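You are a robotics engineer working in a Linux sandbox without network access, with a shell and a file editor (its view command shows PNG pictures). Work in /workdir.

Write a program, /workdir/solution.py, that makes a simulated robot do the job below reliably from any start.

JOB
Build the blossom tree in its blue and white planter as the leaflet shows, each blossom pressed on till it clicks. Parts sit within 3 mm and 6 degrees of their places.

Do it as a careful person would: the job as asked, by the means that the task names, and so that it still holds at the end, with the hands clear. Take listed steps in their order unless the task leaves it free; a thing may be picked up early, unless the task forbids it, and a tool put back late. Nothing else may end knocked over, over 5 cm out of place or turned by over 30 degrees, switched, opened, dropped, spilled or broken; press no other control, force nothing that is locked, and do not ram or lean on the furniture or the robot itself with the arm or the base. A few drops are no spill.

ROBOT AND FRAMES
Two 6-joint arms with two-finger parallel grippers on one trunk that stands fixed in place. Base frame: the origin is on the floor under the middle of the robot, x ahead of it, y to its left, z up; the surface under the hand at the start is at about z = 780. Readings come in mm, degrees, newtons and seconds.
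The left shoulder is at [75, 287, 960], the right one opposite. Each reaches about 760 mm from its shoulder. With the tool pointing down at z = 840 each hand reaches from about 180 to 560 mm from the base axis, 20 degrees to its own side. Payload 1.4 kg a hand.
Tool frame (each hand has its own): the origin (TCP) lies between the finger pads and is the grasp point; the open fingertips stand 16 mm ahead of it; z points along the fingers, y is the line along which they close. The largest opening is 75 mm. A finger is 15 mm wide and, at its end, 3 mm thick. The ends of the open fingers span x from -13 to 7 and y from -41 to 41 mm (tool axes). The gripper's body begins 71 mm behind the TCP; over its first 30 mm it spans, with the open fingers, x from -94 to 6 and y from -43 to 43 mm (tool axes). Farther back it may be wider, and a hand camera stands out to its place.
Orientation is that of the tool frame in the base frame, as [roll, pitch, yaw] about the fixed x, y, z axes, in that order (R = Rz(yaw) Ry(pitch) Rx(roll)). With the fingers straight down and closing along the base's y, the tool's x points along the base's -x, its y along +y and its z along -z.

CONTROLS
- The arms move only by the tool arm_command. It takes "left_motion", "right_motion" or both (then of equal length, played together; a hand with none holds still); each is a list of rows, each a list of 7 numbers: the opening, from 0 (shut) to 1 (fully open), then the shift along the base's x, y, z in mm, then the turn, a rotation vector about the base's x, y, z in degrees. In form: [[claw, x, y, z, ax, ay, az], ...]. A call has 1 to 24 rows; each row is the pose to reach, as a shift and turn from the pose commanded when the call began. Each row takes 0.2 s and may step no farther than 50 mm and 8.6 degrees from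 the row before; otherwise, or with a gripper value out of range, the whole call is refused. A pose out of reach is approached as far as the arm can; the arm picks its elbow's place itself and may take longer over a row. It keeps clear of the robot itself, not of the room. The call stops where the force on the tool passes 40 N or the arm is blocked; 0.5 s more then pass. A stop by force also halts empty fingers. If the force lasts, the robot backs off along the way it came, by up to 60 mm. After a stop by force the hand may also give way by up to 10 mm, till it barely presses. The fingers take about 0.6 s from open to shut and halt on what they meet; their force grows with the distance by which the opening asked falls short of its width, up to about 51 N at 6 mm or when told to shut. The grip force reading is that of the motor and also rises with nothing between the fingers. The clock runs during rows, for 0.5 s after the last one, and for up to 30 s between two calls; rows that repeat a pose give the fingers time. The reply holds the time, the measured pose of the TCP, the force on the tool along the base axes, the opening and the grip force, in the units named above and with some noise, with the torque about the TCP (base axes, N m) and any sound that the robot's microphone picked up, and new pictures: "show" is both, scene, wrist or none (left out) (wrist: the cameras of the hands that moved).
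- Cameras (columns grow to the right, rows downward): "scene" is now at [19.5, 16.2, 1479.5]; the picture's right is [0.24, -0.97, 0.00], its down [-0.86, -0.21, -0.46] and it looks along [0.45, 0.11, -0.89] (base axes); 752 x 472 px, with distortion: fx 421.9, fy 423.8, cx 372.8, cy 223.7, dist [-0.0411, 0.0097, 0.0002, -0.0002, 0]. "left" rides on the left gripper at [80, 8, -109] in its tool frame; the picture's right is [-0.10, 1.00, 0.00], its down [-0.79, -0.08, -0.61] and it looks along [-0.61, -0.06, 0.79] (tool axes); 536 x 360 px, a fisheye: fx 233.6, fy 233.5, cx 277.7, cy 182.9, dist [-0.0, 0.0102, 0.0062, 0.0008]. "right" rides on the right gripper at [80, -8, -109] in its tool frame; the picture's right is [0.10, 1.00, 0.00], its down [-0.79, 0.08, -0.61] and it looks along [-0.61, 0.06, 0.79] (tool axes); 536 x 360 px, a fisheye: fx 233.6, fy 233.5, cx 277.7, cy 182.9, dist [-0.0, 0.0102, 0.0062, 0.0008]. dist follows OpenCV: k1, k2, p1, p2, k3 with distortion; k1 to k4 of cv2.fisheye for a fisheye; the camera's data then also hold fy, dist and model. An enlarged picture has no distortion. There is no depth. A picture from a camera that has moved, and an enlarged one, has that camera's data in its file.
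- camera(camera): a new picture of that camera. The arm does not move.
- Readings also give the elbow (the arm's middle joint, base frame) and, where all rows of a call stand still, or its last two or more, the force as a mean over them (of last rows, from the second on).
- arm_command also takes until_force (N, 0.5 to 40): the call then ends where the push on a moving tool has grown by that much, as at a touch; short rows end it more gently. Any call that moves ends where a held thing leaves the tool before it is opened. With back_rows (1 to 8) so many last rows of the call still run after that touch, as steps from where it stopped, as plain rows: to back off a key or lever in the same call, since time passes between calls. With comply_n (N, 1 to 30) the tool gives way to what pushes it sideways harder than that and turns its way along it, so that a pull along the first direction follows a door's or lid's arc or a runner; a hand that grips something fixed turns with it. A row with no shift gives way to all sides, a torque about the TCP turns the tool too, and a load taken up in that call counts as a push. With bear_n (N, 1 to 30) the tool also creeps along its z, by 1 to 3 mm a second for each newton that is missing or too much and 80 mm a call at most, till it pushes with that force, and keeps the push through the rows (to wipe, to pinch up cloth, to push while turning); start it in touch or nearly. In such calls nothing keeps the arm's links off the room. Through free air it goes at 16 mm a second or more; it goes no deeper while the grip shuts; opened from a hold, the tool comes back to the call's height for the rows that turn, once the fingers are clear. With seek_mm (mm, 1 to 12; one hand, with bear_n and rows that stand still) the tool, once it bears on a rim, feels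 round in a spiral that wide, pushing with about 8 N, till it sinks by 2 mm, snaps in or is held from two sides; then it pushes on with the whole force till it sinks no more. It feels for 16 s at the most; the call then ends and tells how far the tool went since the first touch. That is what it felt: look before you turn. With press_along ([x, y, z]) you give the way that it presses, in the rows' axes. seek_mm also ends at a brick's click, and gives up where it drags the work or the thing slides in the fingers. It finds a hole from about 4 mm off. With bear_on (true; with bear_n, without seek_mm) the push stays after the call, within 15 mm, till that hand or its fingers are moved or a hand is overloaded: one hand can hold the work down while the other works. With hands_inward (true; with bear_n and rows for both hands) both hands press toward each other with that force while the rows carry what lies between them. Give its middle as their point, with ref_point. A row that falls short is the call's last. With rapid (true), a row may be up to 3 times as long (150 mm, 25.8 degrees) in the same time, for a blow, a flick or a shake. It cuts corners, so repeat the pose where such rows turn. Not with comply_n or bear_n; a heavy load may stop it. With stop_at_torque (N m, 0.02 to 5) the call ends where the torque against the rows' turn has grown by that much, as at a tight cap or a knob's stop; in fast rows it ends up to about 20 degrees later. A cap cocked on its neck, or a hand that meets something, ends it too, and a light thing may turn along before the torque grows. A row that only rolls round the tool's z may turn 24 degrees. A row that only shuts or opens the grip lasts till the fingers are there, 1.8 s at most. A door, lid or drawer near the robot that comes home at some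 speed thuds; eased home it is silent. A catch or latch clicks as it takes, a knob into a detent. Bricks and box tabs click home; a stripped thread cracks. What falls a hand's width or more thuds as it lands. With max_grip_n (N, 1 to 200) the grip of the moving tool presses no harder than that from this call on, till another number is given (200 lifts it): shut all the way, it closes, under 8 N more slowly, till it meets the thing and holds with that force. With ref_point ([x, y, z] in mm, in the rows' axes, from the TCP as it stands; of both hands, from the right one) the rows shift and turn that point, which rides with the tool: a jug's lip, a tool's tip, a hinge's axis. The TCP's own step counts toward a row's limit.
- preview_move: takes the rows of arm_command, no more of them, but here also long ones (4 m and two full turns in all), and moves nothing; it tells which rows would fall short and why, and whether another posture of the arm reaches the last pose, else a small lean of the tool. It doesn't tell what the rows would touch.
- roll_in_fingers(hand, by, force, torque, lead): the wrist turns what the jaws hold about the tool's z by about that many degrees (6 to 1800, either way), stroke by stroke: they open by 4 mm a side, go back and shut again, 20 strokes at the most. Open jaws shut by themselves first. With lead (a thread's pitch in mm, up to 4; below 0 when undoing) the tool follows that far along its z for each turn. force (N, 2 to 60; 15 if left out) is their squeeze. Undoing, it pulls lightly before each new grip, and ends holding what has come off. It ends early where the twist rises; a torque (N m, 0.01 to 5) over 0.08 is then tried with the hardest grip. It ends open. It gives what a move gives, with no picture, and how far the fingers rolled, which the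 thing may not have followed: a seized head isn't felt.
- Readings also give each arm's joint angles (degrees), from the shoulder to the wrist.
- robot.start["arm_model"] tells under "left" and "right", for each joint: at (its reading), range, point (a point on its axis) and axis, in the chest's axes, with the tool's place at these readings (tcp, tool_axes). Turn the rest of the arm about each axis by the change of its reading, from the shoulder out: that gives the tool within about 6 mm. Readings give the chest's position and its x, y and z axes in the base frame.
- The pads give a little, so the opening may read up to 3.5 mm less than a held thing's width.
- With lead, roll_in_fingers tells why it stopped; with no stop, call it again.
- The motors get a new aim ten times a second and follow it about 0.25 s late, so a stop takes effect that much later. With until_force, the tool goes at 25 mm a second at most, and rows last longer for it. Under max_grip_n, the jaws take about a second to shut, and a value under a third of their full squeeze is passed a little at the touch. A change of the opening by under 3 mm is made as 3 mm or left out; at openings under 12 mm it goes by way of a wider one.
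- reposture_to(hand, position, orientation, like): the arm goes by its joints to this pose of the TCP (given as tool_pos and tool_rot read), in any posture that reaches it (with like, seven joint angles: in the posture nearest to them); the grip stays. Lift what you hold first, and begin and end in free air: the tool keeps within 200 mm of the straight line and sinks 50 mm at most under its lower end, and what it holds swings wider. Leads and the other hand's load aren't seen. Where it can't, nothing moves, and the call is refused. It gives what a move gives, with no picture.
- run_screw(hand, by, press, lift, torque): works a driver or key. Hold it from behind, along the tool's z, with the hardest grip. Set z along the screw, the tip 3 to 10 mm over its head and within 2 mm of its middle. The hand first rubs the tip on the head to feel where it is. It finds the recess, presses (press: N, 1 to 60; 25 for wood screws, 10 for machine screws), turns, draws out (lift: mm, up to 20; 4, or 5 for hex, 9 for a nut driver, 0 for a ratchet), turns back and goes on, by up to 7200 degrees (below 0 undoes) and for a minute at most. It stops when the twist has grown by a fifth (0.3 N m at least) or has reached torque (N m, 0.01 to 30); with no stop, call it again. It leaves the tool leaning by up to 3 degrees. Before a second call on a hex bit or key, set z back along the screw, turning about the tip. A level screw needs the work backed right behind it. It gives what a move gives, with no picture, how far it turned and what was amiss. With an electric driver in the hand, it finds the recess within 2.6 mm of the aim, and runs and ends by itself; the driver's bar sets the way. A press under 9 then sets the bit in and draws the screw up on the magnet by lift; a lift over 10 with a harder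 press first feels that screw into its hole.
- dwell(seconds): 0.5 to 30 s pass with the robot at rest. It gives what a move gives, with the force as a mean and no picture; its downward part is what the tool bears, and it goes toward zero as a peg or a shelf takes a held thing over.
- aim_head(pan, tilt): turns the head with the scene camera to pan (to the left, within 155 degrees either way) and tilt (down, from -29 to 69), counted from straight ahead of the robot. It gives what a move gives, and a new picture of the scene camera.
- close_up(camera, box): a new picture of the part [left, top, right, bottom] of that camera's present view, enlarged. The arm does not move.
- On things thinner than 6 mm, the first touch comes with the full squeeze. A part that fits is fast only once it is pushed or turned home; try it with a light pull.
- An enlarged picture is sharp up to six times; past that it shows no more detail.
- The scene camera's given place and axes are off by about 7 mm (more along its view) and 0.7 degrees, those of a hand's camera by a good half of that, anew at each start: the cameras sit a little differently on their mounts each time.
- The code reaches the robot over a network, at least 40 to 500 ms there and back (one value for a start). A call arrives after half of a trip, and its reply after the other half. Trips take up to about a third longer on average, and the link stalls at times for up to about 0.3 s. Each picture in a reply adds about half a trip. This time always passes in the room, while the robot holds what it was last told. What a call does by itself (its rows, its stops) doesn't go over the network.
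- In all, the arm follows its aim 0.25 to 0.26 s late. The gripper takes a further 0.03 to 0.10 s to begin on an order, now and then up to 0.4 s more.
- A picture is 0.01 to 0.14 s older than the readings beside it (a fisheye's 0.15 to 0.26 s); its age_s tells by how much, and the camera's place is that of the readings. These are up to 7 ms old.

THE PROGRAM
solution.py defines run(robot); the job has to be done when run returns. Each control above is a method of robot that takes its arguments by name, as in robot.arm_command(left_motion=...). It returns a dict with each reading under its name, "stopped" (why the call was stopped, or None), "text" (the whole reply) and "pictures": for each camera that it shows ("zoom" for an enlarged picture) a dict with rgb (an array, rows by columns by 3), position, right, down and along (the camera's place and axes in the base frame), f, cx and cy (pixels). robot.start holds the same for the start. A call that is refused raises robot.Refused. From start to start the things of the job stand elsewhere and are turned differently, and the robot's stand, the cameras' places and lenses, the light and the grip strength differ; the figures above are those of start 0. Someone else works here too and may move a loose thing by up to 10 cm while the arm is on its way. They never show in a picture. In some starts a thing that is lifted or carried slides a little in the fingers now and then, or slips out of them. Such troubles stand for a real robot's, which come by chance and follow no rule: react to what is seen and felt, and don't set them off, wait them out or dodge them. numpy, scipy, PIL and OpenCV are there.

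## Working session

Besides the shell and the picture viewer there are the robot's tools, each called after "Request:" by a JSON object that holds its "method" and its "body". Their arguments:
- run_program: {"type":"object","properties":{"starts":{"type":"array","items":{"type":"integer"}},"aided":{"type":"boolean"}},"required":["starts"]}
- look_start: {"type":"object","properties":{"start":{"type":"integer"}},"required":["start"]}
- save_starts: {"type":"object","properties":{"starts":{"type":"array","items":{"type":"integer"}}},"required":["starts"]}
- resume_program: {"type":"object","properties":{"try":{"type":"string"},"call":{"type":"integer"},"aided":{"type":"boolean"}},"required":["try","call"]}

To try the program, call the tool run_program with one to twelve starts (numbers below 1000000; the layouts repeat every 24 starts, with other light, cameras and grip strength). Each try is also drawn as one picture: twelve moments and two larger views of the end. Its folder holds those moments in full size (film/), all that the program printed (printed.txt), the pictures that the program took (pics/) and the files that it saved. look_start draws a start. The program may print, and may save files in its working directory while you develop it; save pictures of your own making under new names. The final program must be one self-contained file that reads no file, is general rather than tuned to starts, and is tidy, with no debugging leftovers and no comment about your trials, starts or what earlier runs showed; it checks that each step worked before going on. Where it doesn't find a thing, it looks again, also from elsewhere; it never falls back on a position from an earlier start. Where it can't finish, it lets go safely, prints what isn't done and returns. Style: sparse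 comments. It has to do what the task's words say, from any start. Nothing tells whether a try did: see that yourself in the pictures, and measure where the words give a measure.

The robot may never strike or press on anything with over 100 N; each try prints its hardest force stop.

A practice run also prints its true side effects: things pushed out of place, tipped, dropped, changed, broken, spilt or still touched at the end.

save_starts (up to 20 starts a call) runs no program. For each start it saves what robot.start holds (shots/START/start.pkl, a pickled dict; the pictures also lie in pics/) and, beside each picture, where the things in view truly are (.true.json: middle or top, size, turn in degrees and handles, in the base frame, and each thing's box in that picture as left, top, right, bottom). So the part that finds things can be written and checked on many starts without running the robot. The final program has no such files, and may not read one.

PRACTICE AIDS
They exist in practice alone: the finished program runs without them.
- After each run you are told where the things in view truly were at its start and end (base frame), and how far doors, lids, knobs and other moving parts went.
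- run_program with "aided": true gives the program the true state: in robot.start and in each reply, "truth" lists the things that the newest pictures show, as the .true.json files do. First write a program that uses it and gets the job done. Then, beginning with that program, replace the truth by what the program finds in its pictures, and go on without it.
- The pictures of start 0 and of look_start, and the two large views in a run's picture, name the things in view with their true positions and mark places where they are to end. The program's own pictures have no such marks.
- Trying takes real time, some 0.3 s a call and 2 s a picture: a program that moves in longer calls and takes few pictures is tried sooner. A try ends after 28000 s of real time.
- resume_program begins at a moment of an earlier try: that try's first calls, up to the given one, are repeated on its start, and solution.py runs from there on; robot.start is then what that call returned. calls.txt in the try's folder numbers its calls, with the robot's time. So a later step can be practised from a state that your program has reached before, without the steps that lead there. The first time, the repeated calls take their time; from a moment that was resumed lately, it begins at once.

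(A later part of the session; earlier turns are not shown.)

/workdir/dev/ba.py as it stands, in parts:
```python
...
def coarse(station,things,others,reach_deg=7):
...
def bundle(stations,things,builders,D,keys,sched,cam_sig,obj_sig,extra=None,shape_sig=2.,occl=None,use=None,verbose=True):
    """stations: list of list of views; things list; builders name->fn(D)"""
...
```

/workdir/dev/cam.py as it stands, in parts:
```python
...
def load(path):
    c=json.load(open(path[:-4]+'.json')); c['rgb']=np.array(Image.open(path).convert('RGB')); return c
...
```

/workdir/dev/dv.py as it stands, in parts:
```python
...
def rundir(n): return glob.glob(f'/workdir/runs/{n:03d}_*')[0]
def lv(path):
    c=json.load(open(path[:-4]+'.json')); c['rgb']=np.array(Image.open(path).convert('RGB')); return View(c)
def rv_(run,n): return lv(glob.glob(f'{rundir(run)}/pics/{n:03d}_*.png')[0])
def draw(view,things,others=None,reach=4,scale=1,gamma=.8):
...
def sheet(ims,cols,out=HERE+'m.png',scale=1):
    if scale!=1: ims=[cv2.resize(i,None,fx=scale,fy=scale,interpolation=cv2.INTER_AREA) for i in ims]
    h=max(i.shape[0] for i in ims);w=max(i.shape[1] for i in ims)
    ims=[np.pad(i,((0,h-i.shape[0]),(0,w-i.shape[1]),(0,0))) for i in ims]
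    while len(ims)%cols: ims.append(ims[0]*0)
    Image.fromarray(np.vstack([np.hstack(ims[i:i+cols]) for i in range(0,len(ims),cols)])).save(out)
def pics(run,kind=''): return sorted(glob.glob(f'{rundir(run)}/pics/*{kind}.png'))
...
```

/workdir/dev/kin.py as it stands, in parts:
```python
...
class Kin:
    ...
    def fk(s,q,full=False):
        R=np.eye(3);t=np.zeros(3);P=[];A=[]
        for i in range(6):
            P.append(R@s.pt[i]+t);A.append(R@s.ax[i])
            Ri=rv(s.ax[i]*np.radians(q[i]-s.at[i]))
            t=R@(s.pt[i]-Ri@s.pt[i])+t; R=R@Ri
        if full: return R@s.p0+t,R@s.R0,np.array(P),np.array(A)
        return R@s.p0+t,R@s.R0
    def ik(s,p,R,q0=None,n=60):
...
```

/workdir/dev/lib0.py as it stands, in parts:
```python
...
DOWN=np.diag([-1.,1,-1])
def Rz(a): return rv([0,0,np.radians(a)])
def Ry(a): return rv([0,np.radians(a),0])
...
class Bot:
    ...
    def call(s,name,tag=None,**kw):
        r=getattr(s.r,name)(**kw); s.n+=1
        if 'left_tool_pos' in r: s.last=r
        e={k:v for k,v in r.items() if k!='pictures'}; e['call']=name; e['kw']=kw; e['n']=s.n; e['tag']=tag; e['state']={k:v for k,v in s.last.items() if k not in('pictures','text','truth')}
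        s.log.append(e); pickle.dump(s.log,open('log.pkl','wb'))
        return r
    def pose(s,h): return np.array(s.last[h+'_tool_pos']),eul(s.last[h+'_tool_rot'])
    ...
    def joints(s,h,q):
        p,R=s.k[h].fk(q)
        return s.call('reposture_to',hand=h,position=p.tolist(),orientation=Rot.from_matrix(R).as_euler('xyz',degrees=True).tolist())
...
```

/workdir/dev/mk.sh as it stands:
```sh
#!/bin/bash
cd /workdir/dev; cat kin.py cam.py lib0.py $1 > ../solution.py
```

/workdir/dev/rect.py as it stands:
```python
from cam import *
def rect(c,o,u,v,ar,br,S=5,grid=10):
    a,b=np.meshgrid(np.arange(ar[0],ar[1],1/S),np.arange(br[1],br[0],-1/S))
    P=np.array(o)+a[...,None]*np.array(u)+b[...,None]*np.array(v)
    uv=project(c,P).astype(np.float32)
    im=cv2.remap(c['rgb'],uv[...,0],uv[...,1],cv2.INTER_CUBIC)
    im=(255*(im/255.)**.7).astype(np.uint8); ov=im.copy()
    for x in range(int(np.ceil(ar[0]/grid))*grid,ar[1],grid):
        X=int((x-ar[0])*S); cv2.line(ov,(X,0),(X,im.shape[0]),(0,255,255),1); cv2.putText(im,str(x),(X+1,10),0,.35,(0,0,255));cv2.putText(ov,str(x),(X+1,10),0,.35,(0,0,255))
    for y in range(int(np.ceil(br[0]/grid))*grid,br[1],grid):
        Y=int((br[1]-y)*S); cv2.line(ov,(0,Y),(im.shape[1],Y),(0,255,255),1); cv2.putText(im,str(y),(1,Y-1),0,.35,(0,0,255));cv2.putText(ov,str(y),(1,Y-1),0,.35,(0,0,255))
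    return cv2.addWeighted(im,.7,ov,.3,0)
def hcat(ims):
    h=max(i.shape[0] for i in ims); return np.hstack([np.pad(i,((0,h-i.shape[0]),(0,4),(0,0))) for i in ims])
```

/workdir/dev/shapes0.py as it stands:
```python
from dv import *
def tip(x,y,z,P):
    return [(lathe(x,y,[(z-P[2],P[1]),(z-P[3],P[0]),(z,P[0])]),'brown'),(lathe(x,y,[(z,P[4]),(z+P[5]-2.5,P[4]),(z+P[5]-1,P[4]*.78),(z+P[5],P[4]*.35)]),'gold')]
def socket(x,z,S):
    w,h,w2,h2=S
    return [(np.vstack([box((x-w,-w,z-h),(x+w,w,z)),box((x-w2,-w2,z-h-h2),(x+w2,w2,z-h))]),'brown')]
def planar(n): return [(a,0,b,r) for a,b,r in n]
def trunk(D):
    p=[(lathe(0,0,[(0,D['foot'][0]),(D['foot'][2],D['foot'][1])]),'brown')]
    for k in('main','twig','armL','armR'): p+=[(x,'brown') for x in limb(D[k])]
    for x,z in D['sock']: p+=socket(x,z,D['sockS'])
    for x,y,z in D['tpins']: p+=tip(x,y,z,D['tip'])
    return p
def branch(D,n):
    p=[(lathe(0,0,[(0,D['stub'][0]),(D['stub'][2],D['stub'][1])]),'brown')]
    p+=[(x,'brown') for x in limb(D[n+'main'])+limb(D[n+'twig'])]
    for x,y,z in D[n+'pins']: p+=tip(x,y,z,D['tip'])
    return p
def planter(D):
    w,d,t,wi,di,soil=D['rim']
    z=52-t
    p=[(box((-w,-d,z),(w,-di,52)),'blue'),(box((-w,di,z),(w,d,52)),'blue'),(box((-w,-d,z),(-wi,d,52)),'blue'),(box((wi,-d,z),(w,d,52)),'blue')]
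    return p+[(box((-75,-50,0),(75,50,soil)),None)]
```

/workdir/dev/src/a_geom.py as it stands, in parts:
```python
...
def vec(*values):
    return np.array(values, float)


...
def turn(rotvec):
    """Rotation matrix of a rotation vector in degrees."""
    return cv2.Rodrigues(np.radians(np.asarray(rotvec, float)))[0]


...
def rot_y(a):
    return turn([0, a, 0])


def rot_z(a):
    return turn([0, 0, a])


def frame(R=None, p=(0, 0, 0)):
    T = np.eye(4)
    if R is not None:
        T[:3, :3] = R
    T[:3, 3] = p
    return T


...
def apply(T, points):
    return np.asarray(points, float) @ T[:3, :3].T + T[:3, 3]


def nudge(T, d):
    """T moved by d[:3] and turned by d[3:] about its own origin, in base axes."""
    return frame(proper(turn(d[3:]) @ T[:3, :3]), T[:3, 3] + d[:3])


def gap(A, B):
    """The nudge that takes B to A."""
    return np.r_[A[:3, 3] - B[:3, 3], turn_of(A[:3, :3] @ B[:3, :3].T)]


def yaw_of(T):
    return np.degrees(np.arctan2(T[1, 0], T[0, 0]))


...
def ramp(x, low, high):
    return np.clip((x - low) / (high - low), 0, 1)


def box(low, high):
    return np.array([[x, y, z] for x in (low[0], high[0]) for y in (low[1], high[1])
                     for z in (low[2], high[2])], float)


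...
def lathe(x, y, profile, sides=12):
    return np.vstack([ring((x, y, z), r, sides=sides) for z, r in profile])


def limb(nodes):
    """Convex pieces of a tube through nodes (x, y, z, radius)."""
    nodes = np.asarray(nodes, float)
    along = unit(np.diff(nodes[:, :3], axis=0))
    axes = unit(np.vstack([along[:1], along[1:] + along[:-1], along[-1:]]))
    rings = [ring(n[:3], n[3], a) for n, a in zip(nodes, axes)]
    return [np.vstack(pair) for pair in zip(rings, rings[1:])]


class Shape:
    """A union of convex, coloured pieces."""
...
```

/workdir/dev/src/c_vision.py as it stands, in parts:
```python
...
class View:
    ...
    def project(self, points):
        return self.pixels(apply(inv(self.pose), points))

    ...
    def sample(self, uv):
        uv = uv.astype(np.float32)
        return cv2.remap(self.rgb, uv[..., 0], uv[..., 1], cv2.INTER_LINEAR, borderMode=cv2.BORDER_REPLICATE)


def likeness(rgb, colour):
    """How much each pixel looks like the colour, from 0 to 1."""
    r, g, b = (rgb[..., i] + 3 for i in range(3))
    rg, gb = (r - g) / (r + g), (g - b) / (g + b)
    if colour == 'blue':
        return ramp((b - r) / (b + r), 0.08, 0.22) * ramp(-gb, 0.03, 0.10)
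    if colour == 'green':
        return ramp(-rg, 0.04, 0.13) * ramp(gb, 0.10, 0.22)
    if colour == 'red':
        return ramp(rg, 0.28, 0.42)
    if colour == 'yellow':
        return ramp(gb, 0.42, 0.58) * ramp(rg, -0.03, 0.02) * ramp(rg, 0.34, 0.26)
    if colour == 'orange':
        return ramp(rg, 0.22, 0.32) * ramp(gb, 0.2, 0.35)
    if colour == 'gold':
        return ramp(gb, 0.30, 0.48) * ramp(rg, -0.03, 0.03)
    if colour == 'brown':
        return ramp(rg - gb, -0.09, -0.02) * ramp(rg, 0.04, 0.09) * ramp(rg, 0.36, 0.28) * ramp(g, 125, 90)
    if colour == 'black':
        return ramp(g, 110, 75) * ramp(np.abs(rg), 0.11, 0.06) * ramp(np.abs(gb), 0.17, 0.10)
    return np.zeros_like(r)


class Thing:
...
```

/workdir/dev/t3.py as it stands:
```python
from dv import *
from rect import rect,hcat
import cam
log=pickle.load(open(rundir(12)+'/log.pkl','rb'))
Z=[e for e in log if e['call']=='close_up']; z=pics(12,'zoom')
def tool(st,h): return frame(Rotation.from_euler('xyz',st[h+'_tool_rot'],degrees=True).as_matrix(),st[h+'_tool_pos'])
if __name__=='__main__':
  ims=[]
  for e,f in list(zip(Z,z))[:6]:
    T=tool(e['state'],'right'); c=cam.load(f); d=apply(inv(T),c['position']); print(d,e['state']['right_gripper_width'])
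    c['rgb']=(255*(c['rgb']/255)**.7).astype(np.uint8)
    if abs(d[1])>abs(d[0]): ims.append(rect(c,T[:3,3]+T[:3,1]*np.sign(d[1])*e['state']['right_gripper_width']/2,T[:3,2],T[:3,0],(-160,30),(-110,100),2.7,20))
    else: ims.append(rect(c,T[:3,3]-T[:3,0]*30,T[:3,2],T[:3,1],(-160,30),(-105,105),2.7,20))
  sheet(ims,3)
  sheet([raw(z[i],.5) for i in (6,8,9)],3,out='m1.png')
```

View /workdir/dev/m.png

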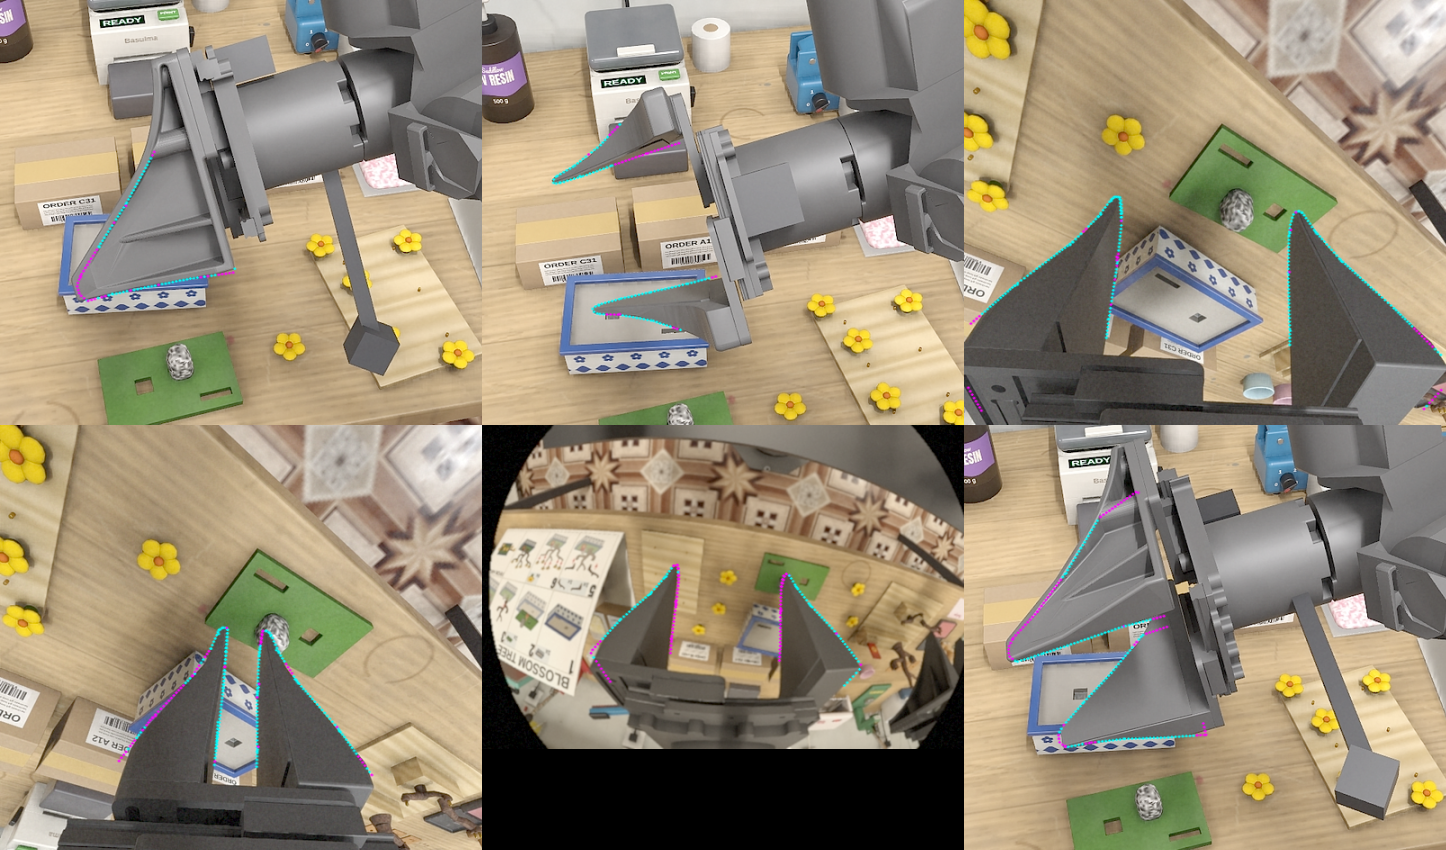

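```bash
cd /workdir/dev; python3 - <<'E'
s=open('src/c_vision.py').read()
s=s.replace("ramp(g, 110, 75) * ramp(np.abs(rg), 0.11, 0.06) * ramp(np.abs(gb), 0.17, 0.10)","ramp(g, 125, 85) * ramp(np.abs(rg), 0.17, 0.11) * ramp(np.abs(gb), 0.24, 0.16)")
open('src/c_vision.py','w').write(s)
s=open('src/a_geom.py').read()
s=s.replace("def limb(nodes):",'''def egg(centre, radii):
    levels = np.radians([-75, -45, -20, 0, 20, 45, 75])
    return lathe(0, 0, zip(np.sin(levels), np.cos(levels)), 14) * radii + centre


def limb(nodes):''')
open('src/a_geom.py','w').write(s)
E
cat > t5.py <<'E'
from ba import *
from shapes0 import planter
def blossom(D):
    r,z,a,b,c,t=D['petal']; pet=egg((0,0,0),(a,b,c))@rot_y(-t).T+[r,0,z]
    h,r0,r1=D['cup']; e=D['eye']
    return [(pet@rot_z(72*i).T,'yellow') for i in range(5)]+[(egg((0,0,e[0]),(e[1],e[1],e[2])),'orange'),(lathe(0,0,[(0,r0),(h,r1)]),'green')]
def plate(D):
    w,d,t=D['plate']; hx,hy,hw=D['hole']; sx,sy,sw,sd=D['slot']; x,y=D['stone'][:2]; s=D['stone'][2:]
    R=[((-w,-d),(hx-hw,d)),((hx+hw,sy+sd),(w,d)),((-w,hy+hw),(w,d)),((-w,-d),(sx-sw,hy-hw)),((-w,-d),(w,sy-sd)),((sx+sw,-d),(w,d)),((-w,sy+sd),(w,hy-hw))]
    st=np.vstack([lathe(0,0,[(z,k)])*[s[0],s[1],1] for z,k in((t,s[2]),(20,1),(32,s[3]),(38,s[4]),(41,.25))])+[x,y,0]
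    return [(box((*a,0),(*b,t)),'green') for a,b in R]+[(st,'black')]
D=dict(petal=[9.5,16,7,6.5,3,0],cup=[14,6,7],eye=[17.5,4,2.5],plate=[66,41,7],hole=[-22,2,8],slot=[43,-28,17,4.5],stone=[15,12,13,11,.95,.85,.6],rim=[77,52,5,67,42,44])
B=dict(B=blossom,M=plate,P=planter)
if __name__=='__main__':
  th=[Thing('P',0,frame(rot_z(-92),(406,18,780))),Thing('M',0,frame(rot_z(-111),(267,43,780)))]+[Thing('B',0,frame(rot_z(a),vec(x,y,780)-rot_z(a)@[1.5,0,0])) for x,y,a in((301,-72,12),(245,-128,177),(234,-73,76),(393,-116,146))]
  for t in th: t.shape=Shape(B[t.name](D))
  st=[[rv_(11,n) for n in g] for g in ((6,7),(11,13,14,15),(19,21,22),(27,28,29),(33,34,35),(41,42,43),(48,49,50),(58,))]
  C0=[s[0].pose.copy() for s in st]
  for s in st: coarse(s,th,th)
  D=bundle(st,th,B,D,list(D),[(40,20,0),(30,12,0),(20,8,1),(16,5,1),(10,3,1),(8,2,1),(6,1.5,1),(6,1.5,1),(5,1,1)],[(8,4)]*7+[(7,1)],[[.3,.3,.01,.01,.01,.3]]*2+[[.5,.5,.01,.01,.01,3]]*4)
  for k in D: print(k,np.round(D[k],1).tolist())
  for t in th: print(t.name,t.pose[:3,3],yaw_of(t.pose),np.ptp(t.shape.all,axis=0))
  for s,c in zip(st,C0): print(gap(s[0].pose,c))
  sheet([draw(v,th) for v in (st[2][1],st[3][1],st[5][1],st[6][1],st[6][2],st[1][1])],3,scale=.9)
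  pickle.dump((D,[t.pose for t in th],[[v.pose for v in s] for s in st]),open('fit5.pkl','wb'))
E
python3 t5.py
```

```text
40 20 0 n 10731 good 0.87 rms 2.69
30 12 0 n 10722 good 0.86 rms 1.94
20 8 1 n 10711 good 0.85 rms 1.45
16 5 1 n 10535 good 0.84 rms 1.13
10 3 1 n 10514 good 0.79 rms 0.86
8 2 1 n 10514 good 0.73 rms 0.67
6 1.5 1 n 10493 good 0.68 rms 0.56
6 1.5 1 n 10482 good 0.68 rms 0.55
5 1 1 n 10513 good 0.59 rms 0.42
petal [9.4, 16.0, 7.1, 6.9, 3.1, 6.1]
cup [14.0, 5.9, 7.1]
eye [18.0, 4.1, 2.5]
plate [66.0, 40.9, 7.8]
hole [-25.2, -0.2, 8.6]
slot [41.8, -27.1, 15.7, 4.3]
stone [14.3, 12.5, 13.8, 12.1, 0.6, 0.9, 0.5]
rim [77.0, 51.9, 4.8, 67.4, 42.7, 44.0]
P [406.27  18.17 780.  ] -92.12617431670591 [153.98 103.85  52.  ]
M [266.93  42.75 780.  ] -110.63550488827529 [132.09  81.84  41.  ]
B [301.02 -72.72 780.  ] 12.294469254629698 [31.   31.85 20.36]
B [ 245.4  -128.47  780.  ] 177.45877304901745 [31.   31.85 20.36]
B [233.64 -73.86 780.  ] 76.00877596679112 [31.   31.85 20.36]
B [ 393.41 -116.36  780.  ] 146.19016896895025 [31.   31.85 20.36]
[-0.97 -1.56 -1.49  1.67  0.38  0.73]
[-4.01 -2.19 -1.5   1.66 -0.79  1.01]
[-2.82 -3.01  0.14  1.63 -1.12  0.87]
[-3.86 -2.53 -1.79  1.79 -0.25  0.45]
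[-1.65 -2.71 -5.2   1.81  0.28  1.14]
[-3.88 -1.18 -0.93  1.47 -0.37  0.06]
[-3.6  -1.6  -3.24  1.45  0.21  0.36]
[-4.71 -2.26 -5.57 -0.02  0.03 -0.42]
```

View /workdir/dev/m.png

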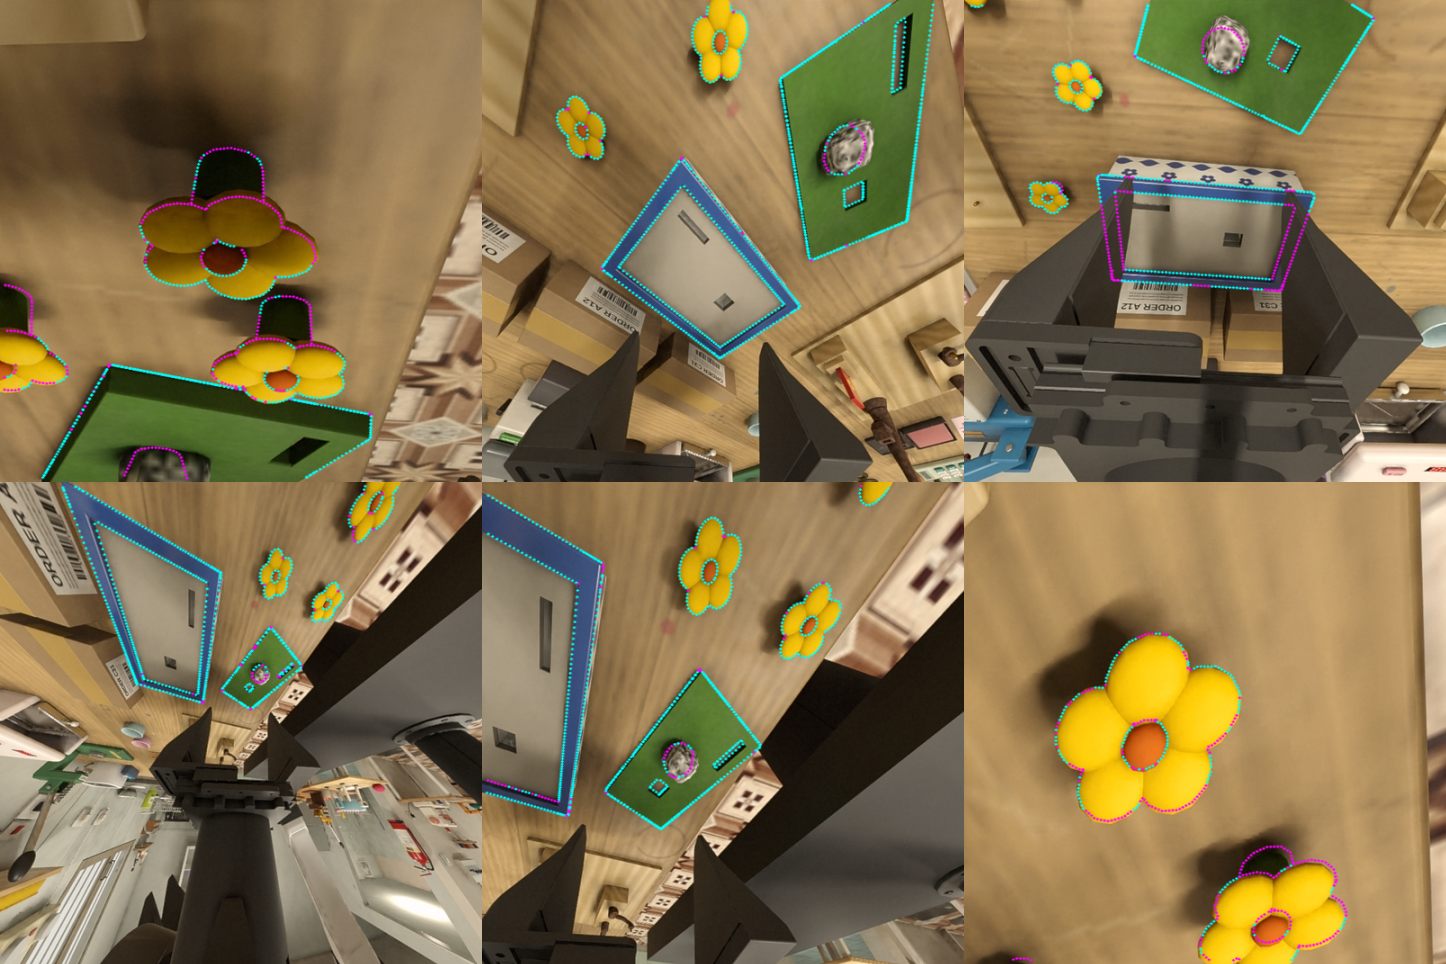

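```bash
cd /workdir/dev; python3 - <<'E'
s=open('src/c_vision.py').read()
s=s.replace("    return np.zeros_like(r)\n","    return ramp(np.abs(rg), 0.11, 0.06) * ramp(np.abs(gb), 0.19, 0.12)\n")
open('src/c_vision.py','w').write(s)
E
cat > t6.py <<'E'
from t5 import *
from rect import hcat
D,TP,VP=pickle.load(open('fit5.pkl','rb'))
def plate2(D):
    x,y=D['stone'][:2]; s=D['stone'][2:]
    st=np.vstack([lathe(0,0,[(z,k)])*[s[0],s[1],1] for z,k in((8,s[2]),(20,1),(31,s[3]),(37,s[4]),(s[6],s[5]))])+[x,y,0]
    return plate(D)[:-1]+[(st,'grey')]
D['stone']=[14,12,14,12,.95,.9,.7,.3,41]; B['M']=plate2
th=[Thing(n,0,p) for n,p in zip('PMBBBB',TP)]
for t in th: t.shape=Shape(B[t.name](D))
G=((6,7),(11,13,14,15),(19,21,22),(27,28,29),(33,34,35),(41,42,43),(48,49,50),(58,))
st=[]
for g,P in zip(G,VP):
    for n,p in zip(g,P):
        v=rv_(11,n); v.pose=p
        if not v.fisheye: st.append([v])
D=bundle(st,th,B,D,list(D),[(16,5,1),(10,3,1),(8,2,1),(6,1.5,1),(6,1.5,1),(5,1,1)],[(1,.3)]*len(st),[[.3,.3,.01,.01,.01,.3]]*2+[[.5,.5,.01,.01,.01,3]]*4,shape_sig=1)
for k in D: print(k,np.round(D[k],2).tolist())
for t in th: print(t.name,t.pose[:3,3],yaw_of(t.pose),np.ptp(t.shape.all,axis=0))
def rectv(v,T,z,xr,yr,S):
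    a,b=np.meshgrid(np.arange(*xr,1/S),np.arange(yr[1],yr[0],-1/S)); im=v.sample(v.project(apply(T,np.stack([a,b,a*0+z],-1)))).astype(np.uint8).copy()
    for x in range(xr[0],xr[1],5): cv2.line(im,((x-xr[0])*S,0),((x-xr[0])*S,8),(255,0,0)); cv2.putText(im,str(x),((x-xr[0])*S-5,20),0,.35,(255,0,0))
    for y in range(yr[0],yr[1],5): cv2.line(im,(0,(yr[1]-y)*S),(8,(yr[1]-y)*S),(255,0,0)); cv2.putText(im,str(y),(10,(yr[1]-y)*S+4),0,.35,(255,0,0))
    return im
V=[s[0] for s in st]
ims=[draw(V[4],th)[80:480,60:460]]+[rectv(V[i],th[0].pose,44,(-45,-5),(-20,20),10) for i in(6,10,14)]+[draw(V[7],th)[60:460,60:460]]+[rectv(V[i],th[0].pose,44,(20,70),(-50,0),8) for i in(6,12,14)]
sheet(ims,4)
E
python3 t6.py
```

```text
16 5 1 n 7982 good 0.89 rms 0.72
10 3 1 n 7934 good 0.88 rms 0.52
8 2 1 n 7924 good 0.87 rms 0.41
6 1.5 1 n 7907 good 0.85 rms 0.36
6 1.5 1 n 7885 good 0.85 rms 0.36
5 1 1 n 7881 good 0.80 rms 0.28
petal [9.25, 15.53, 7.37, 6.95, 3.84, 7.68]
cup [13.96, 5.64, 7.37]
eye [17.62, 4.05, 3.19]
plate [66.1, 41.0, 7.76]
hole [-25.27, -0.27, 8.52]
slot [41.96, -27.1, 15.68, 4.22]
stone [14.83, 9.34, 13.37, 12.96, 0.7, 0.98, 0.77, 0.49, 40.72]
rim [76.79, 51.89, 4.75, 67.24, 42.6, 44.0]
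P [406.23  18.15 780.  ] -92.0903875751042 [153.58 103.78  52.  ]
M [266.8   42.75 780.  ] -110.6225822290514 [132.21  81.99  40.72]
B [301.11 -72.73 780.  ] 12.508230126671627 [31.14 31.98 20.7 ]
B [ 244.96 -128.83  780.  ] 176.9304389062228 [31.14 31.98 20.7 ]
B [233.6 -73.8 780. ] 76.07766477210434 [31.14 31.98 20.7 ]
B [ 393.59 -116.37  780.  ] 146.58374899619506 [31.14 31.98 20.7 ]
```

View /workdir/dev/m.png

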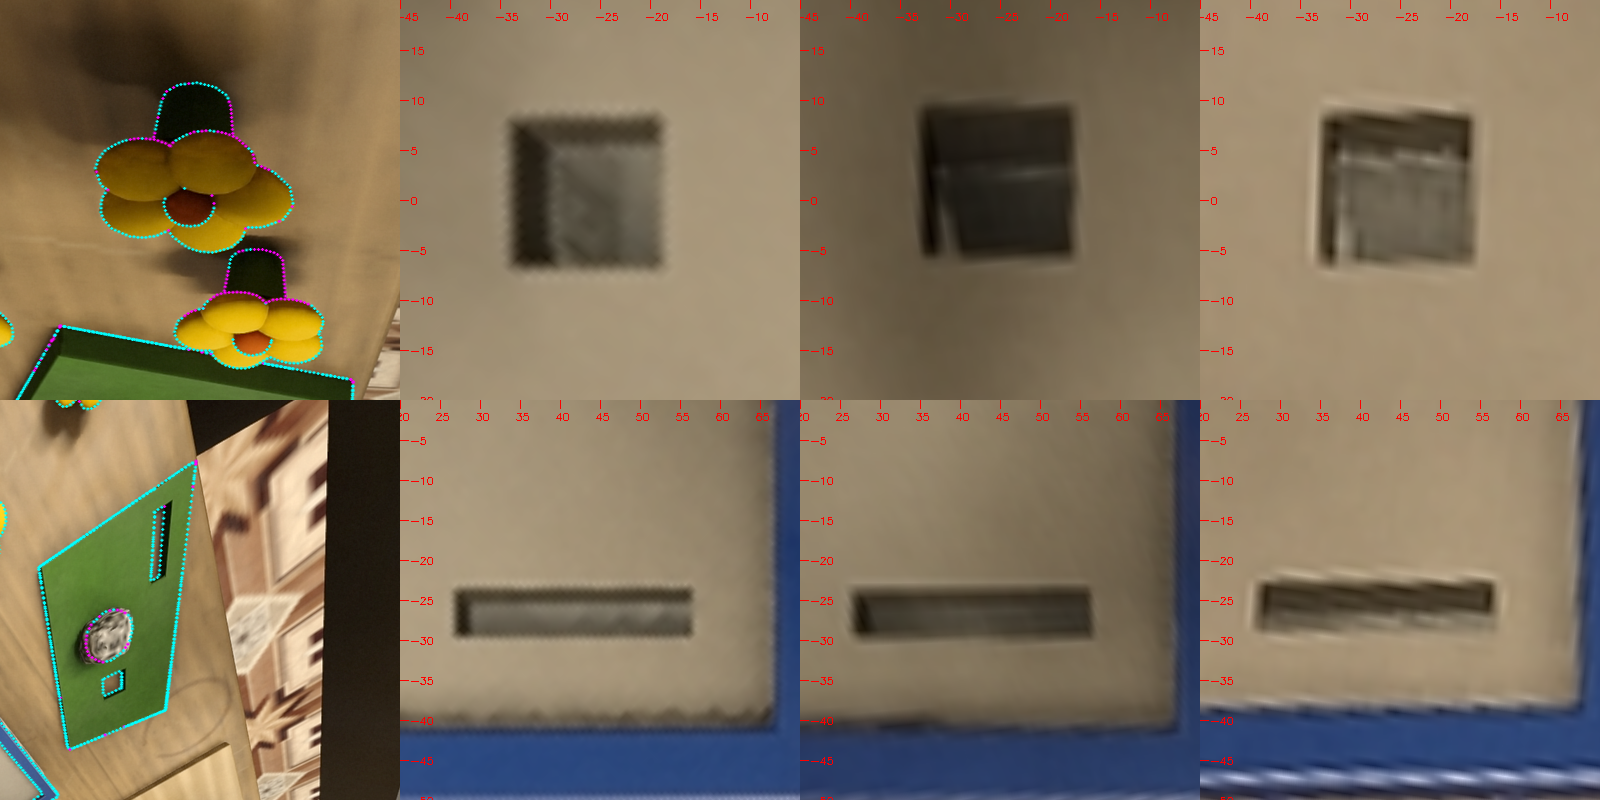

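```bash
cd /workdir/dev
cat > t7.py <<'E'
from t5 import *
from t3 import tool
from kin import Kin
from scipy.optimize import least_squares
D,TP,VP=pickle.load(open('fit5.pkl','rb'))
def study(data,k,name):
    def res(x,model,show=False):
        r=[]
        for q,Tt,Cn,Ct in data:
            p,R=k.fk(q);p2,R2=k.fk(q+x[:6]); T=frame(R2,p2)@inv(frame(R,p))@Tt
            C=T@inv(Tt)@Cn@frame(turn(x[9:12]),x[6:9]); C=nudge(C,np.r_[x[12:15],0,0,0])
            r.append(gap(Ct,C))
        r=np.array(r)
        if show: print(name,'offs',x[:6],'mount',x[6:12],'base',x[12:]); print(r if len(r)<10 else np.c_[np.array([d[0] for d in data])-data[0][0],r])
        return np.r_[(r/[.7,.7,.7,.2,.2,.2]).ravel(),x[:6]/2,x[6:9]/3,x[9:12]/model,x[12:]/.5]
    s=least_squares(res,np.zeros(15),args=(.3,)); res(s.x,.3,True)
def qof(st,h): return np.array(st[h+'_joint angles'])[[0,1,3,4,5,6]]
S=pickle.load(open('../shots/0/start.pkl','rb'))
for run,h,fit,firsts in((10,'left','fit2.pkl',(None,18,26,34,42,51,59,68)),(11,'right','fit5.pkl',(7,13,21,28,34,42,49))):
    VP=pickle.load(open(fit,'rb'))[2]; log=pickle.load(open(rundir(run)+'/log.pkl','rb')); Z=dict(zip([int(os.path.basename(f)[:3]) for f in pics(run,'zoom')],[e for e in log if e['call']=='close_up']))
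    data=[(qof(Z[n]['state'],h),tool(Z[n]['state'],h),rv_(run,n).pose,P[0 if run==10 else 1]) for n,P in zip(firsts,VP) if n]
    study(data,Kin(S,h),run)
D=dict(D,hole=[-25,0,8.5],slot=[42,-27,15.7,4.2],plate=[66,41,7.8],rim=[77,52,4.8,67.3,42.6,43])
th=[Thing('P',0,frame(rot_z(-91),(404,40,780))),Thing('M',0,frame(rot_z(-99),(279,18,780)))]
for t in th: t.shape=Shape(B[t.name](D))
log=[e for e in pickle.load(open(rundir(9)+'/log.pkl','rb')) if e['call']=='camera']; st=[[lv(f)] for f in pics(9,'right')[1:]]; C0=[s[0].pose.copy() for s in st]
for s in st: coarse(s,th,th)
bundle(st,th,B,D,[],[(10,5,0),(6,2,0),(4,1,0),(4,1,0)],[(8,4)]*len(st),[[.01]*6,[.5,.5,.01,.01,.01,.5]])
study([(qof(e['state'],'right'),tool(e['state'],'right'),c,s[0].pose) for e,c,s in zip(log,C0,st)],Kin(S,'right'),9)
E
python3 t7.py
```

```text
10 offs [-0.31  0.76 -0.61  2.14 -0.74  2.19] mount [ 5.13  1.15  5.04 -0.06  0.12 -0.12] base [ 3.43  0.69 -0.35]
[[-0.8  -0.28 -1.73 -0.14  0.29  0.07]
 [-0.38 -0.85 -1.5  -0.28  0.26 -0.01]
 [ 0.41 -0.57 -3.19 -0.33  0.04  0.15]
 [ 3.21  1.57  0.75 -0.03 -0.32 -0.08]
 [ 0.4   1.61  0.07  0.18  0.01 -0.17]
 [ 2.53  0.17  2.08  0.21 -0.07 -0.1 ]
 [ 1.34 -0.3   2.82  0.36  0.06 -0.16]]
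11 offs [ 0.01 -0.09  0.8  -1.49 -1.05 -0.34] mount [ 0.9   0.43 -3.15 -0.41  0.12  0.06] base [-1.52 -1.67 -0.15]
[[ 2.78  0.3  -0.07  0.01  0.56  0.35]
 [-0.81  0.24  0.96  0.2  -0.38  0.05]
 [-0.96 -0.46  2.79  0.05 -0.62  0.06]
 [-1.62 -1.9   0.07  0.17 -0.12 -0.12]
 [ 0.91 -0.29 -2.73  0.35  0.64  0.12]
 [-0.98 -1.3  -1.08  0.01 -0.17 -0.29]
 [-2.32  0.12 -0.23 -0.14 -0.39 -0.21]]
10 5 0 n 7221 good 0.97 rms 0.48
6 2 0 n 7192 good 0.96 rms 0.31
4 1 0 n 7173 good 0.93 rms 0.23
4 1 0 n 7172 good 0.93 rms 0.23
9 offs [-0.27  0.09  0.66 -0.04 -0.31 -1.14] mount [ 1.17  3.9  -3.48 -0.11  0.02 -0.05] base [-0.04  0.02 -0.03]
[[ 0.    0.    0.    0.    0.    0.    0.61 -0.2   0.57 -0.11  0.1  -0.06]
 [-1.2   0.    0.   -0.6   0.    0.   -0.82  1.33  0.37  0.    0.09  0.35]
 [-3.1   0.1   0.   -0.6   0.    0.   -1.53  1.17  0.41  0.04 -0.1   0.27]
 [-2.    0.1  -0.1  -0.7   0.    0.    0.28 -0.43  0.28  0.02  0.01 -0.07]
 [-1.9   1.9  -0.1  -0.9   0.    0.    0.48 -0.75  1.37  0.19 -0.17 -0.08]
 [-1.9   1.8  -0.1  -0.9   0.    0.    0.67 -0.36 -0.86 -0.04  0.09 -0.04]
 [-1.9   0.5  -0.2  -0.9   0.1   0.    0.39 -0.18 -0.69 -0.08  0.12 -0.06]
 [-1.8   0.5  -0.1  -0.9   0.    0.    0.38 -0.51  0.   -0.01  0.01 -0.04]
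 [-1.8   0.5   2.2  -0.9   0.    0.    0.6  -0.17  0.28 -0.04  0.03 -0.09]
 [-1.8   0.5   1.4  -0.9   0.    0.    0.35 -0.25 -0.01 -0.07  0.09 -0.02]
 [-1.8   0.5  -2.1  -0.9   0.1   0.   -0.2  -0.54 -0.27 -0.01 -0.07 -0.01]
 [-1.7   0.5  -1.   -0.9   0.    0.    0.37 -0.46 -0.23  0.1  -0.04 -0.02]
 [-1.8   0.5  -0.4   8.4   0.   -0.1  -0.46  0.76 -0.64  0.17 -0.18 -0.26]
 [-1.7   0.6  -0.4   0.5   0.    0.   -0.35 -0.87  0.66 -0.24  0.23 -0.07]
 [-1.8   0.6  -0.4  -9.4   0.1   0.1  -2.04 -0.16 -1.   -0.21 -0.31  0.02]
 [-1.7   0.6  -0.4  -1.4   0.1   0.    0.5   0.86 -0.38  0.18 -0.27 -0.01]
 [-1.7   0.6  -0.4  -1.2   9.5   0.   -0.19 -0.29  0.15  0.29  0.27  0.03]
 [-1.7   0.6  -0.4  -1.2   1.    0.    0.04  0.01  0.34 -0.27 -0.29 -0.05]
 [-1.7   0.6  -0.4  -1.2  -8.9   0.    0.51  0.25 -0.07 -0.37 -0.2  -0.03]
 [-1.7   0.6  -0.4  -1.2  -0.3   0.   -0.14  0.18  0.09  0.34  0.32  0.14]
 [-1.6   0.6  -0.4  -1.2  -0.2   9.4   0.66 -0.14 -0.1  -0.02  0.01  0.29]
 [-1.7   0.6  -0.4  -1.1  -0.2   0.7  -0.46  1.07 -0.1   0.11  0.11 -0.37]
 [-1.7   0.7  -0.4  -1.1  -0.2  -9.2  -0.4   0.26 -0.27  0.11  0.08 -0.26]
 [-1.7   0.6  -0.1  -1.2   0.   -0.6   0.69 -0.54  0.06 -0.09 -0.03  0.42]]
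```

```bash
cd /workdir/dev; cat > e6.py <<'E'
def run(robot):
    b=Bot(robot)
    b.joints('left',[-20,-20,100,50,90,0])
    h='right';k=b.k[h]
    q=b.q(h).copy(); out=[]
    def qq():
        p,R=b.pose(h); q0=b.q(h); pp,RR,P,A=k.fk(q0,True)
        J=np.radians(np.cross(A,pp-P).T); return q0+np.linalg.solve(J.T@J/.05**2+np.eye(6)/.04**2,J.T@(p-pp)/.05**2)
    def play(qs,tag):
        nonlocal q
        p0,R0=k.fk(q); rows=[]
        for q1 in qs:
            p,R=k.fk(q1); rows.append([1,*(p-p0),*Rot.from_matrix(R@R0.T).as_rotvec(degrees=True)])
        r=b.call('arm_command',right_motion=np.array(rows).tolist()); q=np.array(qs[-1]).copy()
        out.append(np.r_[q,qq(),b.last['right_wrist_force'],b.last['right_torque'],b.last['t'],tag])
    q0,e=k.ik(np.array([430,10,950.]),Rz(35)@Ry(-25)@DOWN); print(q0,e)
    play([q+(q0-q)*i/14 for i in range(1,15)]+[q0],0)
    W=np.array([.45,1,1.2,1.4,.75,.7])
    for i in range(30): play([q+W*.15],1)
    for i in range(30): play([q-W*.15],1)
    for a in (1.25,1.5,1.75,2,2.5):
        for s in (1,1,1,-1,-1,-1,1,-1):
            c=qq(); play([c+s*a*W,c],2+a/10*s)
    rng=np.random.default_rng(0)
    for am in ([3,-2.6,2.2,-1.9,1.6,-1.4,1.2,-1,.8,-.6,.4,0],[2,-2,1.8,-1.8,1.6,-1.6,1.5,-1.5,1.4,-1.4,1.3,-1.3,1.2,-1.2,1.1,-1.1,1,-1,.8,-.8,0],[1.5,-1.5]*6+[0],[1.2,-1.2]*6+[0]):
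        for i in range(8):
            c=q0+rng.uniform(-.6,.6,6); play([c+a*W for a in am],4+len(am)/100)
    for i in range(12):
        c=q0+rng.uniform(-.6,.6,6); play([c-4*W,c-4*W,c-3*W,c-2*W,c-W,c,c+W],5)
    np.save('out.npy',np.array(out))
E
./mk.sh e6.py
```

```text
(no output)
```

Request:
{"method": "run_program", "body": {"starts": [1]}}

```text
start 1: the program crashed; ended at 107 s after 88 calls; force stops 0; side effects: none; picture: runs/013_start1/film.png
truly, at the start (base frame, mm): planter middle [525.0, 1.0, 806.0], turned -96.0 degrees; moss plate middle [379.0, 59.0, 801.0], turned -73.0 degrees; tree trunk middle [499.0, 330.0, 878.0], turned -102.0 degrees; lucky envelope middle [477.0, 221.0, 846.0], turned -102.0 degrees; long branch middle [404.0, 406.0, 837.0], turned -102.0 degrees; short branch middle [373.0, 284.0, 831.0], turned -102.0 degrees; blossom middle [386.0, -87.0, 790.0], turned 91.0 degrees; blossom middle [406.0, -296.0, 798.0], turned 59.0 degrees; blossom middle [332.0, -315.0, 790.0], turned -179.0 degrees; blossom middle [495.0, -147.0, 790.0], turned 35.0 degrees; blossom middle [361.0, -141.0, 790.0], turned 99.0 degrees; blossom middle [513.0, -257.0, 798.0], turned 177.0 degrees; branch rack middle [443.0, 330.0, 804.0], turned -102.0 degrees; blossom board middle [461.0, -251.0, 786.0], turned -90.0 degrees; parcel middle [645.0, 60.0, 805.0], turned -90.0 degrees; parcel middle [645.0, -80.0, 810.0], turned -90.0 degrees
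truly, at the end (base frame, mm): planter middle [525.0, 1.0, 806.0], turned -96.0 degrees; moss plate middle [379.0, 59.0, 801.0], turned -73.0 degrees; tree trunk middle [499.0, 330.0, 878.0], turned -102.0 degrees; lucky envelope middle [477.0, 221.0, 846.0], turned -102.0 degrees; long branch middle [404.0, 406.0, 837.0], turned -102.0 degrees; short branch middle [373.0, 284.0, 831.0], turned -102.0 degrees; blossom middle [386.0, -87.0, 790.0], turned 91.0 degrees; blossom middle [406.0, -296.0, 798.0], turned 59.0 degrees; blossom middle [332.0, -315.0, 790.0], turned -179.0 degrees; blossom middle [495.0, -147.0, 790.0], turned 35.0 degrees; blossom middle [361.0, -141.0, 790.0], turned 99.0 degrees; blossom middle [513.0, -257.0, 798.0], turned 177.0 degrees; parcel middle [645.0, -80.0, 810.0], turned -90.0 degrees; parcel middle [645.0, 60.0, 805.0], turned -90.0 degrees; blossom board middle [461.0, -251.0, 786.0], turned -90.0 degrees; parcel middle [645.0, -210.0, 815.0], turned -90.0 degrees
[40.25736684 34.40469686 67.38304308 53.30824308 92.22523689  4.79465959] 0.0054106742936477275
Traceback (most recent call last):
  File "solution.py", line 144, in run
    c=qq(); play([c+s*a*W,c],2+a/10*s)
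            ~~~~^^^^^^^^^^^^^^^^^^^^^^
  File "solution.py", line 135, in play
    r=b.call('arm_command',right_motion=np.array(rows).tolist()); q=np.array(qs[-1]).copy()
  File "solution.py", line 79, in call
    r=getattr(s.r,name)(**kw); s.n+=1
Refused: row 1 steps farther than a row can; nothing moved
```

```bash
cd /workdir/dev; sed -i "s/right_motion=np.array(rows).tolist())/right_motion=np.array(rows).tolist(),rapid=tag>=2)/" e6.py; ./mk.sh e6.py
```

```text
(no output)
```

Request:
{"method": "run_program", "body": {"starts": [1]}}

```text
start 1: the program crashed; ended at 111 s after 91 calls; force stops 0; side effects: none; picture: runs/014_start1/film.png
truly, at the start (base frame, mm): planter middle [525.0, 1.0, 806.0], turned -96.0 degrees; moss plate middle [379.0, 59.0, 801.0], turned -73.0 degrees; tree trunk middle [499.0, 330.0, 878.0], turned -102.0 degrees; lucky envelope middle [477.0, 221.0, 846.0], turned -102.0 degrees; long branch middle [404.0, 406.0, 837.0], turned -102.0 degrees; short branch middle [373.0, 284.0, 831.0], turned -102.0 degrees; blossom middle [386.0, -87.0, 790.0], turned 91.0 degrees; blossom middle [406.0, -296.0, 798.0], turned 59.0 degrees; blossom middle [332.0, -315.0, 790.0], turned -179.0 degrees; blossom middle [495.0, -147.0, 790.0], turned 35.0 degrees; blossom middle [361.0, -141.0, 790.0], turned 99.0 degrees; blossom middle [513.0, -257.0, 798.0], turned 177.0 degrees; branch rack middle [443.0, 330.0, 804.0], turned -102.0 degrees; blossom board middle [461.0, -251.0, 786.0], turned -90.0 degrees; parcel middle [645.0, 60.0, 805.0], turned -90.0 degrees; parcel middle [645.0, -80.0, 810.0], turned -90.0 degrees
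truly, at the end (base frame, mm): planter middle [525.0, 1.0, 806.0], turned -96.0 degrees; moss plate middle [379.0, 59.0, 801.0], turned -73.0 degrees; tree trunk middle [499.0, 330.0, 878.0], turned -102.0 degrees; lucky envelope middle [477.0, 221.0, 846.0], turned -102.0 degrees; long branch middle [404.0, 406.0, 837.0], turned -102.0 degrees; short branch middle [373.0, 284.0, 831.0], turned -102.0 degrees; blossom middle [386.0, -87.0, 790.0], turned 91.0 degrees; blossom middle [406.0, -296.0, 798.0], turned 59.0 degrees; blossom middle [332.0, -315.0, 790.0], turned -179.0 degrees; blossom middle [495.0, -147.0, 790.0], turned 35.0 degrees; blossom middle [361.0, -141.0, 790.0], turned 99.0 degrees; blossom middle [513.0, -257.0, 798.0], turned 177.0 degrees; parcel middle [645.0, -80.0, 810.0], turned -90.0 degrees; parcel middle [645.0, 60.0, 805.0], turned -90.0 degrees; blossom board middle [461.0, -251.0, 786.0], turned -90.0 degrees; parcel middle [645.0, -210.0, 815.0], turned -90.0 degrees
[40.25736684 34.40469686 67.38304308 53.30824308 92.22523689  4.79465959] 0.0054106742936477275
Traceback (most recent call last):
  File "solution.py", line 144, in run
    c=qq(); play([c+s*a*W,c],2+a/10*s)
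            ~~~~^^^^^^^^^^^^^^^^^^^^^^
  File "solution.py", line 135, in play
    r=b.call('arm_command',right_motion=np.array(rows).tolist(),rapid=tag>=2); q=np.array(qs[-1]).copy()
  File "solution.py", line 79, in call
    r=getattr(s.r,name)(**kw); s.n+=1
Refused: row 1 steps farther than a row can; nothing moved
```

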